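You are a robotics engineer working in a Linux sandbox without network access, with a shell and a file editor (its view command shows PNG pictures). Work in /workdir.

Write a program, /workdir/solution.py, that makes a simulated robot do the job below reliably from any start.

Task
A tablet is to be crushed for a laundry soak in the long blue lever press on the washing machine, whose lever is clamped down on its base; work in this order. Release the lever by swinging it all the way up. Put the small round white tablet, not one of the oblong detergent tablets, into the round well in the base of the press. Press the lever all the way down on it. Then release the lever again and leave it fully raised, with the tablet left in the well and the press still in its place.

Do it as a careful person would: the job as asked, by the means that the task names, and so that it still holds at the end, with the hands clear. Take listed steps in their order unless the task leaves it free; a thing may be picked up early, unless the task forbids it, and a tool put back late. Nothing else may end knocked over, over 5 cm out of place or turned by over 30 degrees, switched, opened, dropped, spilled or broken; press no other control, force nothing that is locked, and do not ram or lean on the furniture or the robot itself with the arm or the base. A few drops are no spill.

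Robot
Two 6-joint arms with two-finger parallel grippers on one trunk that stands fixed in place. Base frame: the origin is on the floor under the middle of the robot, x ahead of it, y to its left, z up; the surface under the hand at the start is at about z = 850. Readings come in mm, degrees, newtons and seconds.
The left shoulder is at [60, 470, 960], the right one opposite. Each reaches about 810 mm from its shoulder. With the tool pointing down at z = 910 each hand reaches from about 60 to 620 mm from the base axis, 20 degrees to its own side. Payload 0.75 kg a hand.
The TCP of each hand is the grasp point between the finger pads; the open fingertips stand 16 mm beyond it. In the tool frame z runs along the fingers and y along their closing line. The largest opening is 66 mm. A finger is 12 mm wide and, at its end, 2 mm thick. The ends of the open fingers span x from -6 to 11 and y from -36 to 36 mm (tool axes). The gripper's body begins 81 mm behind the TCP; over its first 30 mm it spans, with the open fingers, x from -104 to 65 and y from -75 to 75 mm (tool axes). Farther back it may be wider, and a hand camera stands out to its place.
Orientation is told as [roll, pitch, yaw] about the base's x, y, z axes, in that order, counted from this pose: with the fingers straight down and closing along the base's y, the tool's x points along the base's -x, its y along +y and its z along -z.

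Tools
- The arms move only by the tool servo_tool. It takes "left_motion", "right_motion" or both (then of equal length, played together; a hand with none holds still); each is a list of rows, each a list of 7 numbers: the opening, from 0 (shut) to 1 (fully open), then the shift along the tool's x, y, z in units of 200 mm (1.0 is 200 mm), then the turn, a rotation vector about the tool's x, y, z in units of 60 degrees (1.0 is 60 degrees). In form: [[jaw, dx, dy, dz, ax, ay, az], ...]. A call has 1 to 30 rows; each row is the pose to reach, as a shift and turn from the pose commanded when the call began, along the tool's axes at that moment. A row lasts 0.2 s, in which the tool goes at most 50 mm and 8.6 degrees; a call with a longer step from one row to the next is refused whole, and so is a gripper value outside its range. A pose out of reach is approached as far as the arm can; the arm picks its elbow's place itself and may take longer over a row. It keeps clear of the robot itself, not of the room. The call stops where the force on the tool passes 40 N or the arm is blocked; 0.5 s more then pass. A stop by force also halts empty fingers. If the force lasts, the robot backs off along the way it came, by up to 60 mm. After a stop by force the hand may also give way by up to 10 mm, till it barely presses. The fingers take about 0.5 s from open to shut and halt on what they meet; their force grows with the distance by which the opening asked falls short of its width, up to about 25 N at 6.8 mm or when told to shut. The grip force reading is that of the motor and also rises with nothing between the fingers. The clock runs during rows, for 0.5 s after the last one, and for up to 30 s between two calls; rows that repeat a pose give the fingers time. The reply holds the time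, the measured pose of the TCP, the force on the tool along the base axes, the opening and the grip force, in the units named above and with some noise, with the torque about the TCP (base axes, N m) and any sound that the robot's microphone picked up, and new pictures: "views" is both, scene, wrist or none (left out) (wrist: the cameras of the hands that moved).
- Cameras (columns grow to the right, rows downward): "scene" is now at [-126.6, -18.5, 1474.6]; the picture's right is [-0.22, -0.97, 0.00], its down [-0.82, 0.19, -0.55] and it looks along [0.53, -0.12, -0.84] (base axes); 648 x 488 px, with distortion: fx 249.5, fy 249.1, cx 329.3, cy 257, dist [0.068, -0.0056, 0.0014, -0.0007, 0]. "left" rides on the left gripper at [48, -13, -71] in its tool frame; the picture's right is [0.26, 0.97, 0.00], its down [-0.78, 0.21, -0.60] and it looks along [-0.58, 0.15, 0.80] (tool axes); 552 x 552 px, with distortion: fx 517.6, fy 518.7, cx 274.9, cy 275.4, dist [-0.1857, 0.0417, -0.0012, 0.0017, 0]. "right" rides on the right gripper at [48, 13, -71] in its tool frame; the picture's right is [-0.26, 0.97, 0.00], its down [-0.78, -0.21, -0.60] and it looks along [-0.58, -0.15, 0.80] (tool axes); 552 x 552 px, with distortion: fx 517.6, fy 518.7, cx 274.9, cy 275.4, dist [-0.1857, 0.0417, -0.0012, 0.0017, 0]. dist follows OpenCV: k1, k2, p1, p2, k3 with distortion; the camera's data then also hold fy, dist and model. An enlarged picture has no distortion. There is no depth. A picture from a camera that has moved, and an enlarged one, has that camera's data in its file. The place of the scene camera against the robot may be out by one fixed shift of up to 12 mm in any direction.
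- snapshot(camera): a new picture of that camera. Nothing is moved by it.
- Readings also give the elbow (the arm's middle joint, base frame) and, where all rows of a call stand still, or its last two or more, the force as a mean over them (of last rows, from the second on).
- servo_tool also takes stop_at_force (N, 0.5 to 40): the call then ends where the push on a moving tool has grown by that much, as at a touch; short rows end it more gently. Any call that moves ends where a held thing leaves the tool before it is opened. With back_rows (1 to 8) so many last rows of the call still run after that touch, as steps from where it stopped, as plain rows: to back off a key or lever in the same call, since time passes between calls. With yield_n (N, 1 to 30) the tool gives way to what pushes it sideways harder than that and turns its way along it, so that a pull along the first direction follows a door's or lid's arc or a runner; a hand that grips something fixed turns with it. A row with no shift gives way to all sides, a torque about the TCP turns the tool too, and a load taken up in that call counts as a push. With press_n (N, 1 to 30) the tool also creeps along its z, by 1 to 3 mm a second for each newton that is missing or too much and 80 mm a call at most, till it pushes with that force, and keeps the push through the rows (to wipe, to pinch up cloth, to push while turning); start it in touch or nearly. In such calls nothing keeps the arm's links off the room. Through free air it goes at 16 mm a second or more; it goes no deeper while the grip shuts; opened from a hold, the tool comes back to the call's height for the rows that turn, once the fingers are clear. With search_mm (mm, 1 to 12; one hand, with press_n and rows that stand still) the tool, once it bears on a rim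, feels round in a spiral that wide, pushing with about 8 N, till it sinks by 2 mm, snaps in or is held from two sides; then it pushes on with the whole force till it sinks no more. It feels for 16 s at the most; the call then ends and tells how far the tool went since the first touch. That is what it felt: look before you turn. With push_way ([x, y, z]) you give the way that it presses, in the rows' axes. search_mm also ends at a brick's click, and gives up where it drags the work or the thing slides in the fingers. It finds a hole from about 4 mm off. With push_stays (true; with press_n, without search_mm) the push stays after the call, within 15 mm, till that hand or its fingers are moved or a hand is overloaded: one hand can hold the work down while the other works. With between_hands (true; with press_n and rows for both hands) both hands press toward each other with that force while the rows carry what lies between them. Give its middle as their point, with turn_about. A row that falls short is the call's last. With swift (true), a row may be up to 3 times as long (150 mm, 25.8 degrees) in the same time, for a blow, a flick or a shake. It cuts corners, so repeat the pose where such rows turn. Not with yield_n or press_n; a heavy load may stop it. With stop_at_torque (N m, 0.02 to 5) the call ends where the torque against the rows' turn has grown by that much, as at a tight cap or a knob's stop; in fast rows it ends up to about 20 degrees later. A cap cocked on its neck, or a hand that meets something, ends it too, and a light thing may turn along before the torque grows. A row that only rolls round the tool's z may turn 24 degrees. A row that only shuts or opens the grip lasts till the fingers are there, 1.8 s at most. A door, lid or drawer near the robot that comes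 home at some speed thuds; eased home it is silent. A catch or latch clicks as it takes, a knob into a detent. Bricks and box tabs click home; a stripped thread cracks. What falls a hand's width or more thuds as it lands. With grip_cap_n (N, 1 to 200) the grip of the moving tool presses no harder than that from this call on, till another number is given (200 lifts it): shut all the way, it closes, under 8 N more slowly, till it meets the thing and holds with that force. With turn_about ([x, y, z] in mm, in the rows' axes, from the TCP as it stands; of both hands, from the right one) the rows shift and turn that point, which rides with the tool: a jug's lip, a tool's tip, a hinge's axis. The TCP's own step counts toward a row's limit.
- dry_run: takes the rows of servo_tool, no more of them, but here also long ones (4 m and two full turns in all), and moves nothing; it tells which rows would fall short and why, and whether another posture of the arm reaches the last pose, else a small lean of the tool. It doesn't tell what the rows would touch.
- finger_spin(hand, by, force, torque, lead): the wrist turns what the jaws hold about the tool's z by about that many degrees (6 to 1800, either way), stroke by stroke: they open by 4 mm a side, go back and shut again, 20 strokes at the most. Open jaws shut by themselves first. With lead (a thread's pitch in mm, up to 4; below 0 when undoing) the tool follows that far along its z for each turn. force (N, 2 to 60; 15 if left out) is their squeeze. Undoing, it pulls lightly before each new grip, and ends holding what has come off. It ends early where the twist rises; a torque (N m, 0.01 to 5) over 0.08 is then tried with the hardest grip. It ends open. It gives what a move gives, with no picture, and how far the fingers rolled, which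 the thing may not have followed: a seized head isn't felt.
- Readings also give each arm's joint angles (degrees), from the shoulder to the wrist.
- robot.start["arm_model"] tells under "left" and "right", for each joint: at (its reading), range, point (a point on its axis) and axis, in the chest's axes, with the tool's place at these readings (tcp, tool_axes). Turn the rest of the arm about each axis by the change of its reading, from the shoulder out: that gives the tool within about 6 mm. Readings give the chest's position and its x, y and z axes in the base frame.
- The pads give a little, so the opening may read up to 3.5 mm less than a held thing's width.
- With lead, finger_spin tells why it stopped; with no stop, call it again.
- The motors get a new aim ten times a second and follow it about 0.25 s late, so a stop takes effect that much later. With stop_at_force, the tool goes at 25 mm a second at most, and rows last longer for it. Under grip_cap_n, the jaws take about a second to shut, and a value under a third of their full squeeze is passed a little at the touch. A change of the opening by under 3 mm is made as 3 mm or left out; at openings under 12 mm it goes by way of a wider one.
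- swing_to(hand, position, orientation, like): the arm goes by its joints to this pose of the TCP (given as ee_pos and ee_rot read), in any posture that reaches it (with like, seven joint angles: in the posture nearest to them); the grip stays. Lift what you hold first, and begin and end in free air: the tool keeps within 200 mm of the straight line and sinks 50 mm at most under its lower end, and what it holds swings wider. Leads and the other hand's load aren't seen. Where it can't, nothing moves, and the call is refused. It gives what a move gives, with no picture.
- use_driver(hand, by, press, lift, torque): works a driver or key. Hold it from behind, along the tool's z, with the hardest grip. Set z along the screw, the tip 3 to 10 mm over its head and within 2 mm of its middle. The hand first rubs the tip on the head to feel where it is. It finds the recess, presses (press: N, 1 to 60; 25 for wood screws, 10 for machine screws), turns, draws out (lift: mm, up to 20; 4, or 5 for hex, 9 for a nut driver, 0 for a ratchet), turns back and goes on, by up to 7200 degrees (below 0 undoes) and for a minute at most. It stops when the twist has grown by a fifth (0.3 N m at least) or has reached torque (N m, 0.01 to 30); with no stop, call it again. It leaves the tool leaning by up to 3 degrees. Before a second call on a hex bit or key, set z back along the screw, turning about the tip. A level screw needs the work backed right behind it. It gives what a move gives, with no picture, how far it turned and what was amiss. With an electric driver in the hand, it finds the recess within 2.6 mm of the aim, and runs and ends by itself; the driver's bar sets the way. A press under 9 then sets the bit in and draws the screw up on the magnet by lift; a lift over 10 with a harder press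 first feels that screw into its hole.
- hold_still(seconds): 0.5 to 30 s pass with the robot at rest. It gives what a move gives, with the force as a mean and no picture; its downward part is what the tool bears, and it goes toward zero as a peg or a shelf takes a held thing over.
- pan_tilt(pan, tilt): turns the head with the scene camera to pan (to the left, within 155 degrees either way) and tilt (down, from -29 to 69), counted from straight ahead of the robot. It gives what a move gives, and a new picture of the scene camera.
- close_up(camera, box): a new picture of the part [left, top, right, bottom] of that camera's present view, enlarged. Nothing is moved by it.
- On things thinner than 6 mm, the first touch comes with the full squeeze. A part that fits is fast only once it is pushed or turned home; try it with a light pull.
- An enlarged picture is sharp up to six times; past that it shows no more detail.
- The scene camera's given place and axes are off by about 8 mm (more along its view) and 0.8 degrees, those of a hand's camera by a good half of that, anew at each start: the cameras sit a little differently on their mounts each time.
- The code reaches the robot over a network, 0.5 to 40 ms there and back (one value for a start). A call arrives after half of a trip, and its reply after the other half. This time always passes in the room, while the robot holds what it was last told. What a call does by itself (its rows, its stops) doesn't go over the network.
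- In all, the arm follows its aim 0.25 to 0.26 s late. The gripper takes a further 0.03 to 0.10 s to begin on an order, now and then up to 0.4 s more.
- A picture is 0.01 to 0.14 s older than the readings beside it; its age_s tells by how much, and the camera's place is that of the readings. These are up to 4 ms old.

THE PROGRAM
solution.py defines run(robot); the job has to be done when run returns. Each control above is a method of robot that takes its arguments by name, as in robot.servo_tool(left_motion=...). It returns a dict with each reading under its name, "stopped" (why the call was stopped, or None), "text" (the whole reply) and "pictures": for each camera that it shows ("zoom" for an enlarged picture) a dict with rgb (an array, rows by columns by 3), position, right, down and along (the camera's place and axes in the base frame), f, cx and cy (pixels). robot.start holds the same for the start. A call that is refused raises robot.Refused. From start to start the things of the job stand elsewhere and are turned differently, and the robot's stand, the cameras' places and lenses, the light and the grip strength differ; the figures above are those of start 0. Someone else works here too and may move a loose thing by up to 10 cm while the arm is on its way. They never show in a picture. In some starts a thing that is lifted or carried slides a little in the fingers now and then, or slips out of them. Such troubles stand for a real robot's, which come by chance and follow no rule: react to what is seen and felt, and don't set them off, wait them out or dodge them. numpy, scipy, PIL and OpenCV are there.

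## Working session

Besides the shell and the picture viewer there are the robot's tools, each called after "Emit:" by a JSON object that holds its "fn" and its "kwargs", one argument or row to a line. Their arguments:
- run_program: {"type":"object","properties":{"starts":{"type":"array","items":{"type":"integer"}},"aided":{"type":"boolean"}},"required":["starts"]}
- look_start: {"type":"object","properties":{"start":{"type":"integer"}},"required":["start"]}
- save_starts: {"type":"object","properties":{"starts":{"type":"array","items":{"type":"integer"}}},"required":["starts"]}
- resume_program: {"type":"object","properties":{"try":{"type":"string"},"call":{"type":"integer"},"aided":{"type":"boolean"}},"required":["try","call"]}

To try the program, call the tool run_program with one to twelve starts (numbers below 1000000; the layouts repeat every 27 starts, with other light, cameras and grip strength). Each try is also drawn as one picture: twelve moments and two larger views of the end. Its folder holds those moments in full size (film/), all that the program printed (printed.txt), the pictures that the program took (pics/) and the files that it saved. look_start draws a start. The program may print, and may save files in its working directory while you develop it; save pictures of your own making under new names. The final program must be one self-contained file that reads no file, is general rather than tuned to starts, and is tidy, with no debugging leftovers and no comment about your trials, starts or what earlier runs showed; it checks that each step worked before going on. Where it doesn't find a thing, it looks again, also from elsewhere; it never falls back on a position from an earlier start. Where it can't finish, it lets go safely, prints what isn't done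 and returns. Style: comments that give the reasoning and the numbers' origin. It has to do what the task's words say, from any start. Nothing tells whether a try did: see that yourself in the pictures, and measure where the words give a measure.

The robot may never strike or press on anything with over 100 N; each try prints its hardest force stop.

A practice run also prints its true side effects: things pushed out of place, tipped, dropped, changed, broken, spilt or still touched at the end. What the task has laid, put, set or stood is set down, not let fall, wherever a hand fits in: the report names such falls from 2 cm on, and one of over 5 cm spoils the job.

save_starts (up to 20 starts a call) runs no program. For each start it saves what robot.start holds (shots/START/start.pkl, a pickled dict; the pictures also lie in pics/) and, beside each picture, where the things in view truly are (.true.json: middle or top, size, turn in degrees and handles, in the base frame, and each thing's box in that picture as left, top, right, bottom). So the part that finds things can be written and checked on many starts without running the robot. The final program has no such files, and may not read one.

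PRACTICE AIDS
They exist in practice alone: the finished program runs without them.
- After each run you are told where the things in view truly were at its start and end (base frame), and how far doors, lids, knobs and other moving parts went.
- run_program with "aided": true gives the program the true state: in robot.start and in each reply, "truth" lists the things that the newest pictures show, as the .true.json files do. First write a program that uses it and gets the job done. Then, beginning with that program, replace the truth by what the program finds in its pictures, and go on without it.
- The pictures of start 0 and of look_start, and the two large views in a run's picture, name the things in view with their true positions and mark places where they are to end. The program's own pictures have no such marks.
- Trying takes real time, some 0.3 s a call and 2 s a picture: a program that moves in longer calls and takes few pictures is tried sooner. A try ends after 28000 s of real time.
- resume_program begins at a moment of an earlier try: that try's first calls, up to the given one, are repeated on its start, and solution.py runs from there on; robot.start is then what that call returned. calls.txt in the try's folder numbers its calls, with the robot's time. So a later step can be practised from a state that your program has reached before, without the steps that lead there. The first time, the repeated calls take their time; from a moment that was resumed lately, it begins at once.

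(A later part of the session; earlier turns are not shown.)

```bash
cd /workdir/dev; cat p2_arm.py
```

```text
# ------------------------------------------------------------------ the arms

FULL_OPEN = 66.0
# Each joint is a spring with friction. Unloaded, its command lies SAG beyond
# its reading, and DRAG farther in the direction in which it last moved
# (measured with slow staircase moves).
SAG = np.array([0.0, -1.5, -0.05, 0.0, 0.0, 0.0])
DRAG = np.array([0.2, 1.2, 0.45, 0.2, 0.3, 0.2])
STIFFNESS = np.array([2.5, 3.4, 4.7, 0.9, 2.0, 0.26])       # N m a degree: force readings against lags
# Outline of a fingertip as the hand camera sees it: tool x, distance outward
# from the gripping face, tool z (fitted to pictures of the open hand).
FINGER_OUTLINE = np.array([[11.9, 6.7, -2.0], [7.9, 0.0, 16.0], [-2.5, 0.0, 16.0], [-6.7, 0.0, -9.0]])
HEEL = np.array([-2.5, 0.0, 16.0])          # its corner away from the camera: lowest when the hand leans
# High up and off to its own side, an arm hides nothing from the scene camera.
PARK = np.array([25.0, -10.0, 85.0, 0.0, 75.0, 40.0])


def play(moves, **options):
    """Play joint commands as rows: equally many for each arm in `moves`. False if the robot stopped the call."""
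    arms = list(moves)
    path, ahead = [np.array([arm.command for arm in arms])], list(np.stack([moves[arm] for arm in arms], axis=1))
    while ahead:                            # steps are cut until each is within a row's 50 mm and 8.6 degrees
        size = np.abs(ahead[0] - path[-1]).max() / 12
        for arm, before, after in zip(arms, path[-1], ahead[0]):
            (p0, r0), (p1, r1) = arm.forward(before), arm.forward(after)
            size = max(size, np.linalg.norm(p1 - p0) / 48, np.linalg.norm(rotvec(r1 @ r0.T)) / 8.3)
        if size > 1:
            ahead[:1] = np.linspace(path[-1], ahead[0], int(size) + 2)[1:]
        else:
            path.append(ahead.pop(0))
    for first in range(1, len(path), 30):
        chunk, motions = np.array(path[first:first + 30]), {}
        for arm, commands in zip(arms, chunk.transpose(1, 0, 2)):
            p0, r0 = arm.forward(arm.command)
            rows = [[arm.opening / FULL_OPEN, *((p - p0) @ r0 / 200), *(rotvec(r0.T @ r) / 60)]
                    for p, r in map(arm.forward, commands)]
            motions[arm.side + "_motion"] = np.array(rows).tolist()
        try:
            reply = arms[0].robot.servo_tool(**motions, **options)
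        except arms[0].robot.Refused as refusal:
            raise Slip(f"a move was refused ({refusal})")
        for arm, command in zip(arms, chunk[-1]):
            arm.read(reply)
            arm.command = arm.q + SAG if reply["stopped"] else command
        if reply["stopped"]:
            print(reply["stopped"])
            return False
    return True


class Arm:
    """One arm, driven in joint space so that its friction can be allowed for.

    `offset` is the estimate of true minus read joint angles; the poses given
    to and returned by this class are true ones.
    """

    JOINTS = [0, 1, 3, 4, 5, 6]             # the third of the seven readings is a dummy

    def __init__(self, robot, side):
        self.robot, self.side = robot, side
        self.sign = 1 if side == "left" else -1
        model = robot.start["arm_model"][side]
        chest = np.array(robot.start["chest axes"]).T
        origin = np.array(robot.start["chest position"])
        self.at = np.array(model["at"])[self.JOINTS]
        self.limits = np.array(model["range"])[self.JOINTS].T + [[4], [-4]]
        self.points = np.array(model["point"])[self.JOINTS] @ chest.T + origin
        self.axes = unit(np.array(model["axis"])[self.JOINTS] @ chest.T)
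        self.tcp = chest @ model["tcp"] + origin
        u, _, vt = np.linalg.svd(chest @ np.array(model["tool_axes"]).T)
        self.tool = u @ vt
        self.shoulder = self.points[1]
        self.offset = np.zeros(6)
        self.opening = FULL_OPEN
        self.read(robot.start)
        self.command = self.q + SAG
        self.mount = Camera(robot.start["pictures"][side]).within(*self.forward(self.q))

    def read(self, reply):
        """Take in a reply. The tool's pose is told more finely than the joints, so they are refined by it."""
        self.reply = reply
        rough = np.array(reply[self.side + "_joint angles"])[self.JOINTS]
        told = np.array(reply[self.side + "_ee_pos"]), from_rpy(reply[self.side + "_ee_rot"])
        self.q = self.inverse(*told, rough, bounded=False)[0]
        self.width = reply[self.side + "_gripper_width"]
        self.force = np.array(reply[self.side + "_wrist_force"], float)
        self.torque = np.array(reply[self.side + "_wrist_torque"], float)

    def forward(self, q, jacobian=False):
        rot, shift, axes, points = np.eye(3), np.zeros(3), [], []
        for axis, point, angle in zip(self.axes, self.points, q - self.at):
            axes.append(rot @ axis)
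            points.append(rot @ point + shift)
            rot = rot @ turn(*(axis * angle))
            shift = points[-1] - rot @ point
        tcp = rot @ self.tcp + shift
        if not jacobian:
            return tcp, rot @ self.tool
        return tcp, rot @ self.tool, np.hstack([np.radians(np.cross(axes, tcp - np.array(points))), axes]).T

    def inverse(self, position, rot, q, bounded=True):
        """Joint angles near q for a pose, and by how much they miss it (a degree counts as 2 mm)."""
        weight = np.array([1, 1, 1, 2, 2, 2.0])
        for _ in range(40):
            now, now_rot, jac = self.forward(q, jacobian=True)
            miss = np.r_[position - now, rotvec(rot @ now_rot.T)] * weight
            jac = jac * weight[:, None]
            step = np.linalg.solve(jac.T @ jac + 0.02 * np.eye(6), jac.T @ miss)
            if np.abs(step).max() < 0.005:
                break
            q = q + step * min(1, 15 / np.abs(step).max())
            if bounded:
                q = np.clip(q, *self.limits)
        return q, np.linalg.norm(miss)

    def joints_for(self, position, rot, near=None):
        """Joint readings at which the tool truly has this pose, and the miss."""
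        q, miss = self.inverse(np.asarray(position, float), rot, (self.q if near is None else near) + self.offset)
        return q - self.offset, miss

    def pivot(self, q, point, position, edge):
        """Joint readings near q that put a point of the tool at a position, its jaws' faces along `edge`.

        Shoulder and elbow stay as they are. Their friction is ten times that
        of the other joints, and shows in the force reading when they move.
        """
        q = q + self.offset
        for _ in range(12):
            tcp, rot, jac = self.forward(q, jacobian=True)
            spin = np.radians(jac[3:].T)
            jac = np.column_stack([jac[:3].T + np.cross(spin, rot @ point), 100 * np.cross(spin, rot[:, 1]) @ edge]).T
            jac[:, 1:3] = 0
            miss = np.r_[position - tcp - rot @ point, -100 * rot[:, 1] @ edge]
            q = np.clip(q + np.linalg.solve(jac.T @ jac + 0.01 * np.eye(6), jac.T @ miss), *self.limits)
        check(np.linalg.norm(miss) < 3, "the lever is out of reach")
        return q - self.offset

    def posture_for(self, position, rot):
        """Joint readings for a pose far from the present one; the wrist roll may lie anywhere between its stops."""
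        way = position - self.shoulder
        pan = np.degrees(np.arctan2(-self.sign * way[1], way[0]))
        found = [self.joints_for(position, rot, np.array([pan, 30, 70, forearm, 60, roll]))
                 for forearm, roll in product((-70, 0, 70), (-120, 0, 120))]
        q, miss = min(found, key=lambda f: f[1] + 10 * (f[0][4] < 0))       # one wrist branch throughout
        check(miss < 6, f"the {self.side} hand can't reach {np.round(position)}")
        return q

    @property
    def pose(self):
        return self.forward(self.q + self.offset)

    def camera(self, picture, offset=None):
        position, rot = self.forward(self.q + (self.offset if offset is None else offset))
        return Camera(picture, position + rot @ self.mount.position, rot @ self.mount.axes)

    def snapshot(self):
        """A picture with fresh readings beside it, since the joints creep at rest."""
        self.send([self.command], views="wrist")
        return self.reply["pictures"][self.side]

    def send(self, commands, **options):
        return play({self: commands}, **options)

    def strain(self, q, force, at=(0, 0, 0), torque=0):
        """How far the commands must lie beyond the joints for a point of the tool to push and twist (N mm) so hard."""
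        _, rot, jac = self.forward(q + self.offset, jacobian=True)
        return (np.degrees(jac[:3]).T @ force + jac[3:].T @ (np.cross(rot @ at, force) + torque)) / 1000 / STIFFNESS

    def follow(self, poses, **options):
        """Pass through true poses, one a row, each joint led by the lag that its direction of travel needs."""
        path = [self.q]
        for position, rot in poses:
            q, miss = self.joints_for(position, rot, path[-1])
            check(miss < 6, f"the {self.side} hand can't reach {np.round(position)}")
            path.append(q)
        return self.track(path[1:], **options)

    def travel(self, goal, **options):
        """Straight move in joint space, some degrees a row."""
        rows = int((np.abs(goal - self.q) / [3, 3, 4, 6, 6, 8]).max()) + 1
        return self.track(np.linspace(self.q, goal, rows + 1)[1:], **options)

    def track(self, path, **options):
        q, lag, commands = self.q, self.command - self.q, []
        for ahead in path:
            # A tenth of the dead zone's travel is enough to call it a reversal.
            lag = np.clip(lag + 10 * (ahead - q), SAG - DRAG, SAG + DRAG)
            commands.append(ahead + lag)
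            q = ahead
        return self.send(commands + commands[-1:], **options)

    def go(self, position, rot=None, step=20.0, **options):
        """Straight move, `step` mm a row."""
        p0, r0 = self.pose
        swing = np.zeros(3) if rot is None else rotvec(rot @ r0.T)
        rows = int(max(np.linalg.norm(position - p0) / step, np.linalg.norm(swing) / 5)) + 1
        return self.follow([(p0 + (position - p0) * k, turn(*(swing * k)) @ r0)
                            for k in np.arange(1, rows + 1) / rows], **options)

    def settle(self, position, rot, within=1.0, tries=6):
        """Trim the pose by the readings. A joint that must reverse gets most of its dead zone at once."""
        goal = self.joints_for(position, rot)[0]
        for _ in range(tries):
            if np.linalg.norm(self.pose[0] - position) < within:
                return True
            error, lag = goal - self.q, self.command - self.q
            way = np.sign(error) * (np.abs(error) > 0.05)
            lag = np.where(way * (lag - SAG) < 0.7 * DRAG * np.abs(way), SAG + 0.7 * DRAG * way, lag)
            lag = np.clip(lag, SAG - 1.3 * DRAG - 0.3, SAG + 1.3 * DRAG + 0.3)
            if not self.send([goal + lag] * 2):
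                break
        return np.linalg.norm(self.pose[0] - position) < within

    def jaws(self, opening, rows=4, **options):
        self.opening = float(np.clip(opening, 0, FULL_OPEN))
        return self.send([self.command] * rows, **options)

    def swing(self, q):
        """Joint move through free air. Its goal is absolute, so the commanded pose is known again after it."""
        position, rot = self.forward(q)
        self.read(self.robot.swing_to(hand=self.side, position=position.tolist(), orientation=to_rpy(rot).tolist(),
                                      like=np.insert(q, 2, 0.0).tolist()))
        self.command = q

    def park(self):
        self.opening = FULL_OPEN
        self.travel(PARK)
        self.swing(PARK)

    def finger_lines(self, width):
        """Points on the outline of both fingertips, and the outline's direction at them."""
        points, ways = [], []
        for side in (-1, 1):
            corners = (FINGER_OUTLINE + [0, width / 2, 0]) * [1, side, 1]
            for a, b, count in zip(corners, corners[1:], (10, 5, 10)):
                points += [a + (b - a) * t for t in np.linspace(0.15, 0.85, count)]
                ways += [side * (b - a)] * count
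        return np.array(points), np.array(ways)

    def find_mount(self, pictures):
        """Measure where the camera sits against the fingertips, from pictures of the open hand.

        The mount is off by several millimetres, more than the tablet is
        thick. The fingers are black in every picture, so the brightest of all
        shows them against something light.
        """
        bright = gaussian_filter(np.max([p["rgb"].max(axis=2) for p in pictures], axis=0).astype(float), 1)
        points, ways = self.finger_lines(self.width)
        error, spread = np.zeros(6), np.array([3.5, 3.0, 5.0, 0.3, 0.3, 0.3])
        for reach in (50, 25, 12, 6):
            camera = self.mount.nudged(error)
            pixels = camera.project(points)
            normals = unit(camera.project(points + 0.01 * ways) - pixels) @ [[0, 1], [-1, 0]]
            found, edges = find_steps(bright, pixels, normals, reach, 6,
                                      lambda a, b: (sample(bright, a) < 105) & (sample(bright, b) > 90))

            def misfit(e):
                return np.r_[((self.mount.nudged(e).project(points) - edges) * normals).sum(axis=1)[found], e / spread]

            error = least_squares(misfit, error, loss="soft_l1", f_scale=reach / 6).x
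        fitting = (np.abs(misfit(error)[:-6]) < 2).sum()
        if fitting >= 35:
            self.mount = self.mount.nudged(error)
        return fitting >= 35

    def finger_mask(self, shape):
        """Where the fingers cover the picture, with 6 px to spare."""
        mask = np.zeros(shape, np.uint8)
        for side in (-1, 1):
            root = [[24, 0, -40], [24, 28, -40], [-14, 0, -50], [-14, 28, -50]]
            corners = (np.vstack([FINGER_OUTLINE, root]) + [0, self.width / 2, 0]) * [1, side, 1]
            between = np.vstack([corners[[1, 2]].repeat(4, axis=0) * (1 - t) + np.tile(corners[4:], (2, 1)) * t
                                 for t in (0.3, 0.5, 0.7)])
            pixels = self.mount.project(np.vstack([corners[:4], between]))
            cv2.fillConvexPoly(mask, cv2.convexHull(np.clip(pixels, -3000, 3000).astype(np.int32)), 1)
        return cv2.dilate(mask, np.ones((13, 13), np.uint8)).astype(float)
```

```bash
cd /workdir/dev; cat p3_press.py
```

```text
# ------------------------------------------------------------------ the press
# Its frame: origin on the machine's top under the middle of the base, x toward
# the hinge, z up. The sizes come from edge fits to pictures from all sides.

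HINGE = np.array([80.0, 0.0, 36.0])
WELL = np.array([30.0, 0.0, 13.0])          # middle of the well's floor
RIM_RADIUS, RIM_Z = 27.3, 19.0              # outer top edge of the steel ring
RAM = np.array([-50.0, 0.0, -12.0])         # middle of the steel ram, from the hinge of the lowered lever
LEVER_TRAVEL = 100.0                        # from clamped down to its upper stop
LEVER = 1                                   # its place in press_parts
CUBE = np.array([[x, y, z] for x in (-1, 1) for y in (-1, 1) for z in (-1, 1)])


def press_parts(angle):
    """Base, lever and the two cheeks as rounded boxes: middle, half sizes, rounding, axes."""
    flat, swung = np.eye(3), turn(y=angle)
    return [(np.array([0, 0, 5.0]), np.array([100, 37.5, 5.0]), 3.5, flat),
            (HINGE + swung @ [-90, 0, 1.0], np.array([100.3, 15, 5.2]), 3.5, swung),
            (np.array([78, 22.4, 26.0]), np.array([17.5, 3.7, 18]), 2.0, flat),
            (np.array([78, -22.4, 26.0]), np.array([17.5, 3.7, 18]), 2.0, flat)]


def crosses(eye, points, part):
    """Whether the lines of sight through these points meet a box."""
    middle, half, _, axes = part
    start, ways = (eye - middle) @ axes, (points - eye) @ axes + 1e-9
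    a, b = (-half - start) / ways, (half - start) / ways
    return np.minimum(a, b).max(axis=1) < np.maximum(a, b).min(axis=1)


def contour_marks(eye, parts):
    """Marks, 4 mm apart, on the box edges that bound each part as seen from `eye`: part, edge's axis, place."""
    marks = []
    for index, (middle, half, rounding, axes) in enumerate(parts):
        local, core = (eye - middle) @ axes, half - rounding
        for axis in range(3):
            i, j = (axis + 1) % 3, (axis + 2) % 3
            count = max(1, int(core[axis] / 2))
            for si, sj in ((-1, -1), (-1, 1), (1, -1), (1, 1)):
                if (si * local[i] > core[i]) != (sj * local[j] > core[j]):
                    place = np.zeros((count, 3))
                    place[:, i], place[:, j], place[:, axis] = si, sj, (2 * np.arange(count) + 1) / count - 1
                    marks += [(index, axis, *p) for p in place]
    return np.array(marks)


def contour(eye, parts, marks):
    """The points where lines of sight graze the rounded edges at these marks, outward normals, edge directions."""
    index, axis = marks[:, :2].astype(int).T
    middle, half, rounding, axes = (np.array(column)[index] for column in zip(*parts))
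    core = middle + np.einsum("nij,nj->ni", axes, marks[:, 2:] * (half - rounding[:, None]))
    along = axes[np.arange(len(axis)), :, axis]
    normals = unit(np.cross(along, core - eye))
    normals *= np.sign((normals * (core - middle)).sum(axis=1))[:, None]
    return core + rounding[:, None] * normals, normals, along


def balanced(rgb):
    """The picture with its colour cast taken out, by its light grey parts."""
    rgb = rgb.astype(float)
    high, low = rgb.max(axis=2), rgb.min(axis=2)
    grey = (high > 110) & (high < 250) & (high - low < 0.2 * high)
    if grey.sum() < 500:
        return rgb
    cast = np.median(rgb[grey], axis=0)
    return rgb * cast.mean() / cast


def blueness(rgb):
    rgb = balanced(rgb)
    return gaussian_filter(rgb[..., 2] - rgb[..., 0], 1)


def silhouette(camera, angle, shape):
    """Mask of the press, for a camera given in the frame of the press."""
    mask = np.zeros(shape, np.uint8)
    for middle, half, _, axes in press_parts(angle):
        corners = camera.project(middle + (CUBE * half) @ axes.T)
        cv2.fillConvexPoly(mask, cv2.convexHull(np.clip(corners, -3000, 3000).astype(np.int32)), 1)
    return mask


def rough_press(camera, angles):
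    """The x, y, heading and lever angle at which the silhouette best covers the strong blue of a picture, or None."""
    strong = (blueness(camera.picture["rgb"]) > 45).astype(np.float32)
    best, best_score = None, 0.5            # the steel parts cost it up to 0.3; other blue things score under 0.4
    for heading, angle in product(range(-40, 41, 8), angles):
        origin = camera.on_level(np.array(strong.shape[::-1]) * [0.5, 0.6], TOP_Z)[0]
        for _ in range(3):                  # drawn anew at each better place, for the perspective
            model = silhouette(camera.within(origin, turn(z=heading)), angle, strong.shape).astype(np.float32)
            halo = cv2.dilate(model, np.ones((21, 21), np.uint8))
            u, v, width, height = cv2.boundingRect(halo.astype(np.uint8))
            if width == 0:
                break
            match = cv2.matchTemplate(strong, (2 * model - halo)[v:v + height, u:u + width], cv2.TM_CCORR)
            _, score, _, corner = cv2.minMaxLoc(match)
            origin = camera.on_level(camera.project(origin) + np.subtract(corner, (u, v)), TOP_Z)[0]
        else:
            score /= max(model.sum(), 3000)                 # a sliver at the picture's edge doesn't count
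            if score > best_score:
                best, best_score = [*origin[:2], heading, angle], score
    return best


class PressEdges:
    """The edges of the press that a camera should see: its outline, and the far half of the well's rim."""

    def __init__(self, camera, angle, blue, hidden):
        self.blue, self.hidden = blue, hidden
        eye, parts = camera.position, press_parts(angle)
        ram = (HINGE + parts[LEVER][3] @ RAM, np.array([18, 18, 9.0]), 0, parts[LEVER][3])
        marks = contour_marks(eye, parts)
        points, outward, along = contour(eye, parts, marks)
        free = ~crosses(eye, points, ram) | (np.linalg.norm(points - eye, axis=1) < np.linalg.norm(ram[0] - eye) - 20)
        for index, part in enumerate(parts):
            free &= (marks[:, 0] == index) | ~crosses(eye, points + 1.5 * outward, part)
        around = np.radians(np.arange(0, 360, 8))
        spokes = np.column_stack([np.cos(around), np.sin(around), 0 * around])
        rim = [WELL[0], 0, RIM_Z] + RIM_RADIUS * spokes
        far = ((rim - eye) * spokes).sum(axis=1) > 0
        for part in parts[1:] + [ram]:
            far &= ~crosses(eye, rim + 1.5 * spokes, part) & ~crosses(eye, rim - 1.5 * spokes, part)
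        across = unit(np.cross(np.cross(UP, spokes), rim - eye))
        inward = -across * np.sign((across * spokes).sum(axis=1))[:, None]     # from blue to steel
        self.marks, self.rim = marks[free], rim[far]
        points, outward = np.vstack([points[free], rim[far]]), np.vstack([outward[free], inward[far]])
        self.pixels = camera.project(points)
        self.normals = unit(camera.project(points + 0.5 * outward) - self.pixels)
        self.expected = (sample(hidden, self.pixels) == 0) & ((points - eye) @ camera.axes[:, 2] > 20)
        # Pixels of outline that each mark stands for: few where an edge is seen end-on.
        along = np.vstack([along[free], np.cross(UP, spokes)[far]])
        self.lengths = np.linalg.norm(camera.project(points + 4 * along) - self.pixels, axis=1) * self.expected
        # An edge fits within 2 px, or from close by within the 1.5 mm to which the model's roundings are good.
        self.tolerance = np.maximum(2.0, 1.5 * camera.focal[0] / np.linalg.norm(points - eye, axis=1))
        self.on_lever = np.r_[self.marks[:, 0] == LEVER, np.zeros(len(self.rim), bool)]
        self.found, self.edges = self.expected, self.pixels

    def seek(self, reach):
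        """Find each edge by itself, within `reach` pixels."""
        def blue_to_other(inside, outside):
            return ((sample(self.blue, inside) > 22) & (sample(self.blue, outside) < 28)
                    & (sample(self.hidden, inside) == 0) & (sample(self.hidden, outside) == 0))

        found, self.edges = find_steps(-self.blue, self.pixels, self.normals, reach, 4, blue_to_other)
        self.found = found & self.expected

    def seek_whole(self, reach):
        """Shift the outline as a whole to where it best has blue inside and none outside."""
        shifts = np.array(list(product(range(-reach, reach + 1, 8), repeat=2)))
        pixels, normals = self.pixels[self.expected] + shifts[:, None], self.normals[self.expected]
        score = sum((sample(self.blue, pixels - gap * normals) > 40) & (sample(self.blue, pixels + gap * normals) < 28)
                    for gap in (8, 16, 30)) @ self.lengths[self.expected]
        self.edges = self.pixels + shifts[np.argmax(score - 0.5 * np.linalg.norm(shifts, axis=1))]

    def misfit(self, camera, angle):
        """Pixels from each edge of the model to the one found; 0 where none was."""
        points = np.vstack([contour(camera.position, press_parts(angle), self.marks)[0], self.rim])
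        return np.where(self.found, ((camera.project(points) - self.edges) * self.normals).sum(axis=1), 0)


class World:
    """A Kalman estimate of the press's place and of the errors of the robot's own readings.

    Every look at the press refines both, so a hand that has looked at it from
    close by knows its fingertips against the press to about a millimetre.
    """

    PRESS, SCENE = slice(0, 3), slice(3, 9)                 # x, y, heading; shift and turn of the scene camera
    OFFSETS = {"left": slice(9, 15), "right": slice(15, 21)}
    # What the robot's data sheet allows the scene camera, and joint offsets
    # that give the hands its few millimetres and 2 to 6 degrees.
    SPREAD = np.array([30, 30, 10] + [10, 10, 10, 0.8, 0.8, 0.8] + [0.7, 0.7, 1.0, 2.5, 2.5, 3.0] * 2)
    # What those offsets leave unexplained in a single look.
    LOOK_SPREAD = np.array([0.5, 0.5, 0.5, 0.25, 0.25, 0.25])

    def __init__(self, robot, arms):
        self.robot, self.arms = robot, arms
        self.state = np.zeros(21)
        self.covariance = np.diag(self.SPREAD ** 2)
        self.angle = 0.0
        self.home, self.touched = None, False               # where the press stood until it was first touched
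        self.looked_from = {side: arm.q for side, arm in arms.items()}

    def frame(self, state=None):
        x, y, heading = (self.state if state is None else state)[self.PRESS]
        return np.array([x, y, TOP_Z]), turn(z=heading)

    def place(self, point):
        """A point of the press in the base frame."""
        origin, rot = self.frame()
        return origin + rot @ point

    def scene_camera(self, picture, state=None):
        return Camera(picture).nudged((self.state if state is None else state)[self.SCENE])

    def loosen(self, shift, heading):
        """Allow for the press having moved since the last look."""
        self.covariance[self.PRESS, self.PRESS] += np.diag([shift ** 2, shift ** 2, heading ** 2])

    def update(self, picture, arm=None, angle_spread=1.0):
        """Fit the press in a hand's picture, or with no arm in a scene picture. False if it doesn't fit."""
        blue = blueness(picture["rgb"])
        hidden = arm.finger_mask(blue.shape) if arm else np.zeros(blue.shape)
        hidden = np.maximum(hidden, cv2.morphologyEx(((picture["rgb"].max(axis=2) < 70) & (blue < 8)).astype(float),
                                                     cv2.MORPH_OPEN, np.ones((15, 15))))     # the other hand
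        if arm:                             # the offsets change with the posture, so the newest look counts most
            own, moved = self.OFFSETS[arm.side], np.abs(arm.q - self.looked_from[arm.side]).max()
            self.covariance[own, own] += np.diag(self.SPREAD[own] * min(moved / 100, 0.5)) ** 2
            self.looked_from[arm.side] = arm.q
        prior = np.r_[self.state, np.zeros(6), np.clip(self.angle, 0, LEVER_TRAVEL)]
        covariance = np.diag(np.r_[np.zeros(21), self.LOOK_SPREAD * (1 if arm else 0.1), angle_spread] ** 2)
        covariance[:21, :21] = self.covariance
        root = np.linalg.cholesky(covariance)
        about = arm.pose[0] if arm else None

        def unpack(z):
            s = prior + root @ z
            camera = arm.camera(picture, s[self.OFFSETS[arm.side]]) if arm else self.scene_camera(picture, s)
            return camera.nudged(s[21:27], about).within(*self.frame(s)), s[27]

        def refine(wide, angle_guess):
            z = np.r_[np.zeros(27), angle_guess]
            for reach in wide + (40, 24, 12, 6, 4):
                edges = PressEdges(*unpack(z), blue, hidden)
                if reach in wide:
                    edges.seek_whole(reach)
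                else:
                    edges.seek(reach)
                for _ in range(4):                          # Gauss-Newton with Cauchy weights
                    misfit = edges.misfit(*unpack(z))
                    jac = np.array([edges.misfit(*unpack(z + 1e-3 * e)) - misfit for e in np.eye(len(z))]).T / 1e-3
                    weight = np.minimum(edges.lengths / 6, 1) / ((reach / 5) ** 2 + misfit ** 2)
                    information = jac.T @ (jac * weight[:, None]) + np.eye(len(z))
                    z = z - np.linalg.solve(information, jac.T @ (weight * misfit) + z)
            edges.seek(10)
            fitting = edges.lengths * (edges.found & (np.abs(edges.misfit(*unpack(z))) < edges.tolerance))
            # The share of the outline that fits, lever and rest alike; 250 px is the least that is trusted.
            share = min(fitting.sum() / max(edges.lengths.sum(), 250),
                        (fitting[edges.on_lever].sum() + 60) / (edges.lengths[edges.on_lever].sum() + 60))
            return share - z @ z / 400, z, information, (unpack(z), edges, fitting > 0, z, share)

        # Before its first look a hand can be 25 mm off, which takes the wide search.
        fits = []
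        for start in (((), 0), ((144, 64), 0), ((64,), 1.5), ((64,), -1.5)):
            fits.append(refine(*start))
            if fits[-1][0] > 0.88:
                break
        quality, z, information, self.debug = max(fits, key=lambda fit: fit[0])
        self.debug += ([round(f[0], 2) for f in fits],)
        if quality < 0.5:
            return False
        result = prior + root @ z
        self.state, self.angle = result[:21], result[27]
        self.covariance = (root @ np.linalg.solve(information, root.T))[:21, :21]
        for side, hand in self.arms.items():
            hand.offset = self.state[self.OFFSETS[side]]
        if not self.touched:
            self.home = self.state[self.PRESS].copy()
        return True

    def look(self, arm, angle_spread=1.0):
        """Refine the estimate by a hand's picture; a second one is fitted more freely."""
        if not self.update(arm.snapshot(), arm, angle_spread):
            self.loosen(8, 3)
            check(self.update(arm.snapshot(), arm, 2 * angle_spread), "the press isn't where it was")

    def touch(self):
        self.touched = True

    def side_view(self, arm):
        """A hand's pose that has base and lever in one picture, from 330 mm. It tells the lever's angle best."""
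        rot = self.frame()[1] @ leaning(24, -arm.sign * 75) @ turn(z=180)
        eye = self.place([25, 0, 80]) - 330 * rot @ arm.mount.axes[:, 2]
        return eye - rot @ arm.mount.position, rot

    def zoom(self, points, margin):
        """An enlarged scene picture round these points of the room."""
        height, width = self.overview["rgb"].shape[:2]
        pixels = self.scene_camera(self.overview).project(points)
        low, high = pixels.min(axis=0) - margin, pixels.max(axis=0) + margin
        box = np.clip(np.r_[low, high], 0, [width, height, width, height])
        return self.robot.close_up(camera="scene", box=[int(v) for v in box])["pictures"]["zoom"]

    def survey(self):
        """Find the press in the scene camera, with both hands out of the way; from other head poses if need be."""
        wide = [[x, y, TOP_Z + z] for x in (250, 680) for y in (-200, 200) for z in (0, 150)]
        angles, angle_spread = [self.angle], 3.0
        for pan, tilt in ((0, 45), (0, 45), (20, 35), (-20, 55)):
            self.overview = self.robot.pan_tilt(pan=pan, tilt=tilt)["pictures"]["scene"]
            found = rough_press(self.scene_camera(self.zoom(wide, 0)), angles)
            if found is not None:
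                if np.linalg.norm(found[:2] - self.state[:2]) > 15 or abs(found[2] - self.state[2]) > 8:
                    self.state[self.PRESS] = found[:3]
                    self.loosen(20, 6)
                self.loosen(8, 3)
                self.angle = found[3]
                corners = [self.place(middle + axes @ (corner * half))
                           for middle, half, _, axes in press_parts(self.angle) for corner in CUBE]
                if self.update(self.zoom(corners, 14), angle_spread=angle_spread):
                    return
            angles, angle_spread = np.arange(0, LEVER_TRAVEL + 1, 10), 8.0
        raise Trouble("the press isn't to be seen")
```

```bash
cd /workdir/dev; cat p4_lever.py; cat dbg.py; cat e32.py; cat e34.py; cat mk.sh
```

```text
# ------------------------------------------------------------------ the lever
# The press weighs 4 N and stands loose on a slippery top, and its hinge takes
# 2 to 4 N m. So the left hand pins the base while one open finger of the right
# hand takes the lever's end round. The left hand's jaws close level, so that it
# bears on the edge of its pads: they have three times the friction of a finger's back.

BASE_TOP = 11.0
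# Newtons with which the base is pinned between strokes and at most during them:
# friction shows in the force reading, and the robot stops a call at 40.
RESTING, PINNING = 10.0, 27.0
TABLE_SHARE = 4.0                           # newtons of the push that the machine's top takes
# Where the base is pinned (x, y, tilt, heading) for raising and for lowering:
# beside the lever, as far as can be from the end that the press would tip over.
HOLDS = {1: (-80, 21, 43, -97), -1: (50, 28, 43, -70)}
LEVER_LENGTH, LEVER_MIDDLE, LEVER_HALF = 190.0, 1.0, 5.2    # its mid-plane lies 1 mm over the hinge
END_RADIUS = 177.0                          # where the fingertip meets it
WRIST = np.array([0, 0, -200.0])            # where the wrist's axes meet, in tool axes
FROM_FRONT = np.array([[0, 0, 1.0], [-1, 0, 0], [0, -1, 0]])    # level, one finger over the other, camera to the right
# The fingertip that works: the lower one pushes from the front, the far one pulls from the side.
WORKING_TIP = {1: np.array([2.7, FULL_OPEN / 2, 16]), -1: HEEL + [0, FULL_OPEN / 2, 0]}


class LeverWork:
    """One spell of work on the lever, from coming in to backing out."""

    def __init__(self, world, goal):
        self.world, self.goal = world, goal
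        self.way = 1 if goal > 0 else -1
        self.hand, self.holder = world.arms["right"], world.arms["left"]
        self.tip = WORKING_TIP[self.way]
        self.pinning, self.trim = False, np.zeros(6)
        self.ways_out = {self.hand: [], self.holder: []}    # the poses by which each hand came in

    # The holding hand.

    def hold_pose(self, back=0.0, up=0.0):
        x, y, tilt, heading = HOLDS[self.way]
        rot = self.world.frame()[1] @ leaning(tilt, heading)
        return self.world.place([x, y, BASE_TOP + up]) - rot @ (HEEL + [0, 0, back]), rot

    def fingertip(self):
        position, rot = self.holder.pose
        return position + rot @ HEEL

    def pressing(self, newtons, against=np.zeros(3)):
        """The command with which the holding hand stays put, presses down this hard, and meets a push on the press."""
        level = against * [1, 1, 0]
        back = -unit(level) * np.clip(np.linalg.norm(level) - TABLE_SHARE, 0, 0.65 * newtons)
        return self.pinned + SAG + self.trim + self.holder.strain(self.pinned, back - newtons * UP, HEEL)

    def set_trim(self):
        """Friction in shoulder and elbow slants the force reading, which would reach the robot's limit sooner."""
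        holder, self.trim = self.holder, np.zeros(6)
        for _ in range(2):
            self.pinned = holder.q
            holder.send([self.pressing(RESTING)] * 2)
        self.pinned = holder.q
        self.trim = holder.strain(holder.q, holder.force - RESTING * UP, WRIST) * [0, 1, 1, 0, 0, 0]

    def pin(self):
        world, holder = self.world, self.holder
        position, rot = self.hold_pose(back=80)
        self.ways_out[holder] = [position + [0, 80, 60], position]
        holder.opening = FULL_OPEN          # shut, the fingers fill the picture
        check(holder.travel(holder.posture_for(self.ways_out[holder][0], rot)), "the way to the base is blocked")
        for back in (80, 42):
            check(holder.go(*self.hold_pose(back)), "the way to the base is blocked")
            world.look(holder)
        world.touch()
        holder.jaws(0, rows=2)
        self.pinning = True
        check(holder.go(*self.hold_pose(back=8), step=10), "the way to the base is blocked")
        holder.settle(*self.hold_pose(back=8), within=1.2)
        check(holder.go(*self.hold_pose(up=-2), step=4), "the base was met too early")
        self.set_trim()
        print(' pin',(self.fingertip()-world.frame()[0])@world.frame()[1])
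        check(abs(self.fingertip()[2] - TOP_Z - BASE_TOP) < 6, "the fingertip isn't on the base")

    def unpin(self):
        holder = self.holder
        if self.pinning:
            self.pinning, self.pinned = False, holder.q
            holder.send([self.pressing(0)] * 2)
            position, rot = holder.pose
            holder.go(position - 15 * rot[:, 2])
        self.withdraw(holder)

    # The working hand.

    def withdraw(self, arm):
        while self.ways_out[arm]:
            arm.go(self.ways_out[arm].pop())

    def contact(self, angle, rot, gap=0.0):
        """Where the fingertip is with the lever at this angle; off its face, if the lever's end rests on the finger."""
        if self.way > 0:
            slope = np.degrees(np.arcsin(-rot[2, 2]))
            gap += (LEVER_LENGTH - END_RADIUS) * np.tan(np.radians(max(slope - angle, 0)))
        # A little to the left of the middle, since the base is held on its left.
        return self.world.place(HINGE + turn(y=angle) @ [-END_RADIUS, 3, LEVER_MIDDLE - self.way * (LEVER_HALF + gap)])

    def stance(self, back=0.0):
        """The working hand's pose before a stroke, or so far back from it."""
        world, angle = self.world, self.world.angle
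        if self.way > 0:
            # Low down, a flatter hand would meet the robot's own table; high up, a steeper one is out of reach.
            dip = np.interp(angle, [0, 40, 72], [np.interp(world.state[0], [385, 430], [34, 28]), 25, 10])
            rot, gap = turn(z=np.interp(angle, [40, 72], [0, -5])) @ turn(y=dip) @ FROM_FRONT, 4 + angle / 25
        else:
            rot, gap = leaning(np.interp(angle, [0, 38, LEVER_TRAVEL], [40, 76, 92]), np.interp(angle, [38, 72], [110, 90])), 8
        rot = world.frame()[1] @ rot
        return self.contact(angle, rot, gap) - rot @ (self.tip + [0, 0, back]) + 0.4 * max(back - 25, 0) * UP, rot

    def come_in(self):
        """Bring the hand along its fingers to the lever, looking at the press on the way."""
        world, hand = self.world, self.hand
        self.ways_out[hand] = [self.stance(100)[0]]
        check(hand.travel(hand.posture_for(*self.stance(100))), "the way to the lever is blocked")
        world.look(hand, angle_spread=3)
        check(hand.go(*self.stance(40)), "the way to the lever is blocked")
        world.look(hand, angle_spread=2)
        check(hand.go(*self.stance(25)), "the way to the lever is blocked")
        self.ways_out[hand].append(hand.pose[0])

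    def square_up(self):
        check(self.hand.go(*self.stance(), step=10), "the fingers met the lever")
        self.hand.settle(*self.stance(), within=1.5, tries=3)

    def push(self, angle):
        """The force that moves the lever at this angle. Leaning on the hinge keeps a pulled press from tipping."""
        inward = np.interp(angle, [0, 30], [0.25, 0] if self.way > 0 else [0, 0.5])
        return self.world.frame()[1] @ turn(y=angle) @ [inward, 0, self.way] * self.world.friction / END_RADIUS

    def stroke(self, aim):
        """One call: take up the force, move the lever to `aim`, ease off. The other hand pins the base to match."""
        world, hand, holder = self.world, self.hand, self.holder
        steps = int(abs(aim - world.angle) / 4.5) + 1
        angles = np.r_[world.angle, world.angle, np.linspace(world.angle, aim, steps + 1), aim, aim, aim]
        loads = np.r_[0.2, 0.6, np.ones(steps + 2), 0.4, 0]
        level = world.frame()[1][:, 1] if self.way > 0 else UP
        self.pinned, tip = holder.q, self.fingertip()
        q, lag, commands, holds = hand.q, np.clip(hand.command - hand.q - SAG, -DRAG, DRAG), [], []
        for angle, load in zip(angles, loads):
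            rot = hand.forward(q + hand.offset)[1]
            ahead = hand.pivot(q, self.tip, self.contact(angle, rot, gap=4 * (load == 0)), level)
            lag, q = np.clip(lag + 10 * (ahead - q), -DRAG, DRAG) * [1, 0, 0, 1, 1, 1], ahead
            push = load * self.push(angle)
            commands.append(q + SAG + lag + hand.strain(q, push, self.tip))
            holds.append(self.pressing(min(RESTING + 2 * np.linalg.norm(push), PINNING), push))
        undisturbed = play({hand: commands, holder: holds})
        moved = self.fingertip() - tip
        world.state[:2] += moved[:2]        # the press goes with the fingertip
        print(f'{world.angle:.0f}>{aim:.0f} f{world.friction:.0f} H{moved} d{hand.q-q}',tru(world))
        world.angle = np.clip(aim, 0, LEVER_TRAVEL)
        world.loosen(5, 2)
        check(undisturbed, "a stroke was stopped")
        check(np.linalg.norm(moved) < 15 and abs(moved[2]) < 5, "the hold on the base gave way")

    def leave(self):
        """Draw the fingers away from the lever."""
        position, rot = self.hand.pose
        if self.world.angle < 20:
            self.ways_out[self.hand] = [position + 40 * UP]
        else:
            self.ways_out[self.hand] = [position - 80 * rot[:, 2] + 30 * UP, position - 35 * rot[:, 2]]
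        self.withdraw(self.hand)

    def side_look(self):
        world, hand = self.world, self.hand
        hand.opening = FULL_OPEN
        check(hand.travel(hand.posture_for(*world.side_view(hand))), "the way to the lever is blocked")
        world.look(hand, angle_spread=5)
        print(f'side view {world.angle:.1f} {world.state[:3]-world.home}')

import pickle
from PIL import Image
np.set_printoptions(precision=1,suppress=True,linewidth=200)
CNT=[0]
def dbg_fit(W,tag,ok=None):
    (cam,ang),edges,fit,z,share,qs=W.debug
    im=cam.picture['rgb'].copy()
    pts=np.vstack([contour(cam.position,press_parts(ang),edges.marks)[0],edges.rim])
    for (u,v),f,e in zip(cam.project(pts),fit,edges.expected):
        if abs(u)<3000 and abs(v)<3000: cv2.circle(im,(round(u),round(v)),2,(0,255,0) if f else (255,0,0) if e else (255,255,0),-1)
    CNT[0]+=1;Image.fromarray(im).save(f'fit_{CNT[0]:02d}_{tag}.png')
    if not ok or tag=='scene' or max(qs)<.65:print(f'  {CNT[0]}{tag[0]}{"" if ok else " BAD"} q{max(qs):.2f} z{z@z:.0f} a{ang:.1f} {W.state[:3]}',end=';' if ok else '\n')
def rep(a,tag,W=None,goal=None):
    p,R=a.pose
    s=f'{tag} t={a.reply["time"]} p={p}'
    if goal is not None: s+=f' err={p-goal}'
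    print(s+f' lag={a.command-a.q} F={a.force} T={a.reply[a.side+"_wrist_torque"]} w={a.width} g={a.reply[a.side+"_gripper_force"]}', [l for l in a.reply['text'].split('\n') if 'sound' in l or 'heard' in l or 'click' in l] or '')
_upd=World.update
def _update(self,picture,arm=None,*a,**k):
    ok=_upd(self,picture,arm,*a,**k);dbg_fit(self,arm.side if arm else 'scene',ok)
    return ok
World.update=_update
LOOKS=[]
def _update(self,picture,arm=None,*a,**k):
    LOOKS.append(dict(picture=picture,side=arm and arm.side,q=arm and arm.q,width=arm and arm.width,mount=arm and (arm.mount.position,arm.mount.axes),args=(a,k),state=self.state.copy(),cov=self.covariance.copy(),angle=self.angle))
    pickle.dump(LOOKS.pop(),open(f'look_{CNT[0]+1:02d}.pkl','wb'))
    ok=_upd(self,picture,arm,*a,**k);dbg_fit(self,arm.side if arm else 'scene',ok)
    return ok
World.update=_update
def tru(W):
    if 'truth' not in W.robot.start:return ''
    T=W.robot.snapshot(camera='scene')['truth']
    return ' '.join(f"L{t['now']}" if 'now' in t else f"P{t['centre'][0]:.0f},{t['centre'][1]:.0f}/{t['yaw']+90:.0f}{'/T'+str(t['tilt']) if t['tilt'] else ''}" for t in T if t['name'] in('pill crusher','crusher lever') and 'centre' in t)
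class Counted:
    def __init__(s,r,n=0): s.__dict__.update(r=r,n=n,start=r.start,Refused=r.Refused)
    def __getattr__(s,k):
        if k.startswith('__'):raise AttributeError(k)
        f=getattr(s.r,k)
        def g(**a):
            out=f(**a);s.n+=1;return out
        return g
def _plain(o):
    d={k:v for k,v in o.__dict__.items() if k not in('robot','arms','world','hand','holder','reply','debug','ways_out','mount')}
    if d.get('hold') is not None:d['hold']=tuple(d['hold'])
    if 'mount' in o.__dict__:d['mount']=dict(o.mount.__dict__)
    return d
def save_state(W,job=None,tag=''):
    n=W.robot.n
    pickle.dump(dict(W=_plain(W),arms={s:_plain(a) for s,a in W.arms.items()},job=job and dict(_plain(job),_exits={a.side:v for a,v in job.ways_out.items()})),open(f'state_{n}.pkl','wb'))
    print(f'[{n}]',end=' ')
def load_state(robot,run,n):
    d=pickle.load(open(f'/workdir/runs/{run}/state_{n}.pkl','rb'));robot=Counted(robot,n);arms={}
    for s in d['arms']:
        a=arms[s]=Arm.__new__(Arm);a.__dict__.update(d['arms'][s]);a.robot=robot;a.reply=robot.start
        m=Camera.__new__(Camera);m.__dict__.update(a.mount);a.mount=m
    W=World.__new__(World);W.__dict__.update(d['W']);W.robot=robot;W.arms=arms;job=None
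    if d['job']:
        job=LeverWork.__new__(LeverWork);job.__dict__.update(d['job']);job.world=W;job.hand=arms['right'];job.holder=arms['left'];job.ways_out={arms[s]:v for s,v in job._exits.items()}

    return W,job
def lagforce(L,at):
    lag=(L.command-L.q-SAG);A=np.array([L.strain(L.q,e,at) for e in np.eye(3)]).T*STIFFNESS[:,None]
    w=np.array([2,.05,.1,5,1.7,0]);return np.linalg.lstsq(A*w[:,None],lag*STIFFNESS*w,rcond=None)[0]
def taus(L):
    _,rot,jac=L.forward(L.q,jacobian=True)
    return -(np.degrees(jac[:3]).T@L.force/1000+jac[3:].T@L.torque),(L.command-L.q-SAG)*STIFFNESS
def run(robot):
    robot=Counted(robot)
    arms={s:Arm(robot,s) for s in('left','right')};W=World(robot,arms)
    for s,a in arms.items():
        a.swing(PARK);a.find_mount([robot.start['pictures'][s],a.snapshot()])
    W.survey();W.friction=3300
    j=LeverWork(W,100);j.side_look();j.pin();j.come_in();save_state(W,j)
    try:
        for a in(38,72,103):j.square_up();j.stroke(a)
        j.leave();j.unpin();j.side_look();save_state(W,j)
        j=LeverWork(W,0);j.pin();j.come_in();save_state(W,j)
        for a in(72,38,-3):j.square_up();j.stroke(a)
        j.leave();j.unpin();j.side_look()
    except Slip as e:print(e)
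def run(robot):
    W,j=load_state(robot,'054_start8',30);L=j.holder;hand=j.hand
    q0=L.q
    def series(t,cmd,n=8,other=None):
        print(t)
        for i in range(n):
            ok=play({L:[cmd],**({hand:[other]} if other is not None else {})});a,b=taus(L)
            print('   F',L.force,'T',np.round(L.torque*10),'tau-lag',a-b,'dq',np.round((L.q-q0)*100).astype(int),'R',hand.force)
            if not ok:break
    series('rest',j.pressing(10),6)
    series('25',j.pressing(25),8)
    series('25 H8',j.pressing(25,np.array([8.,0,0])),6)
    print(L.reply['text'])
#!/bin/bash
cd /workdir/dev; cat "$@" > ../solution.py
```

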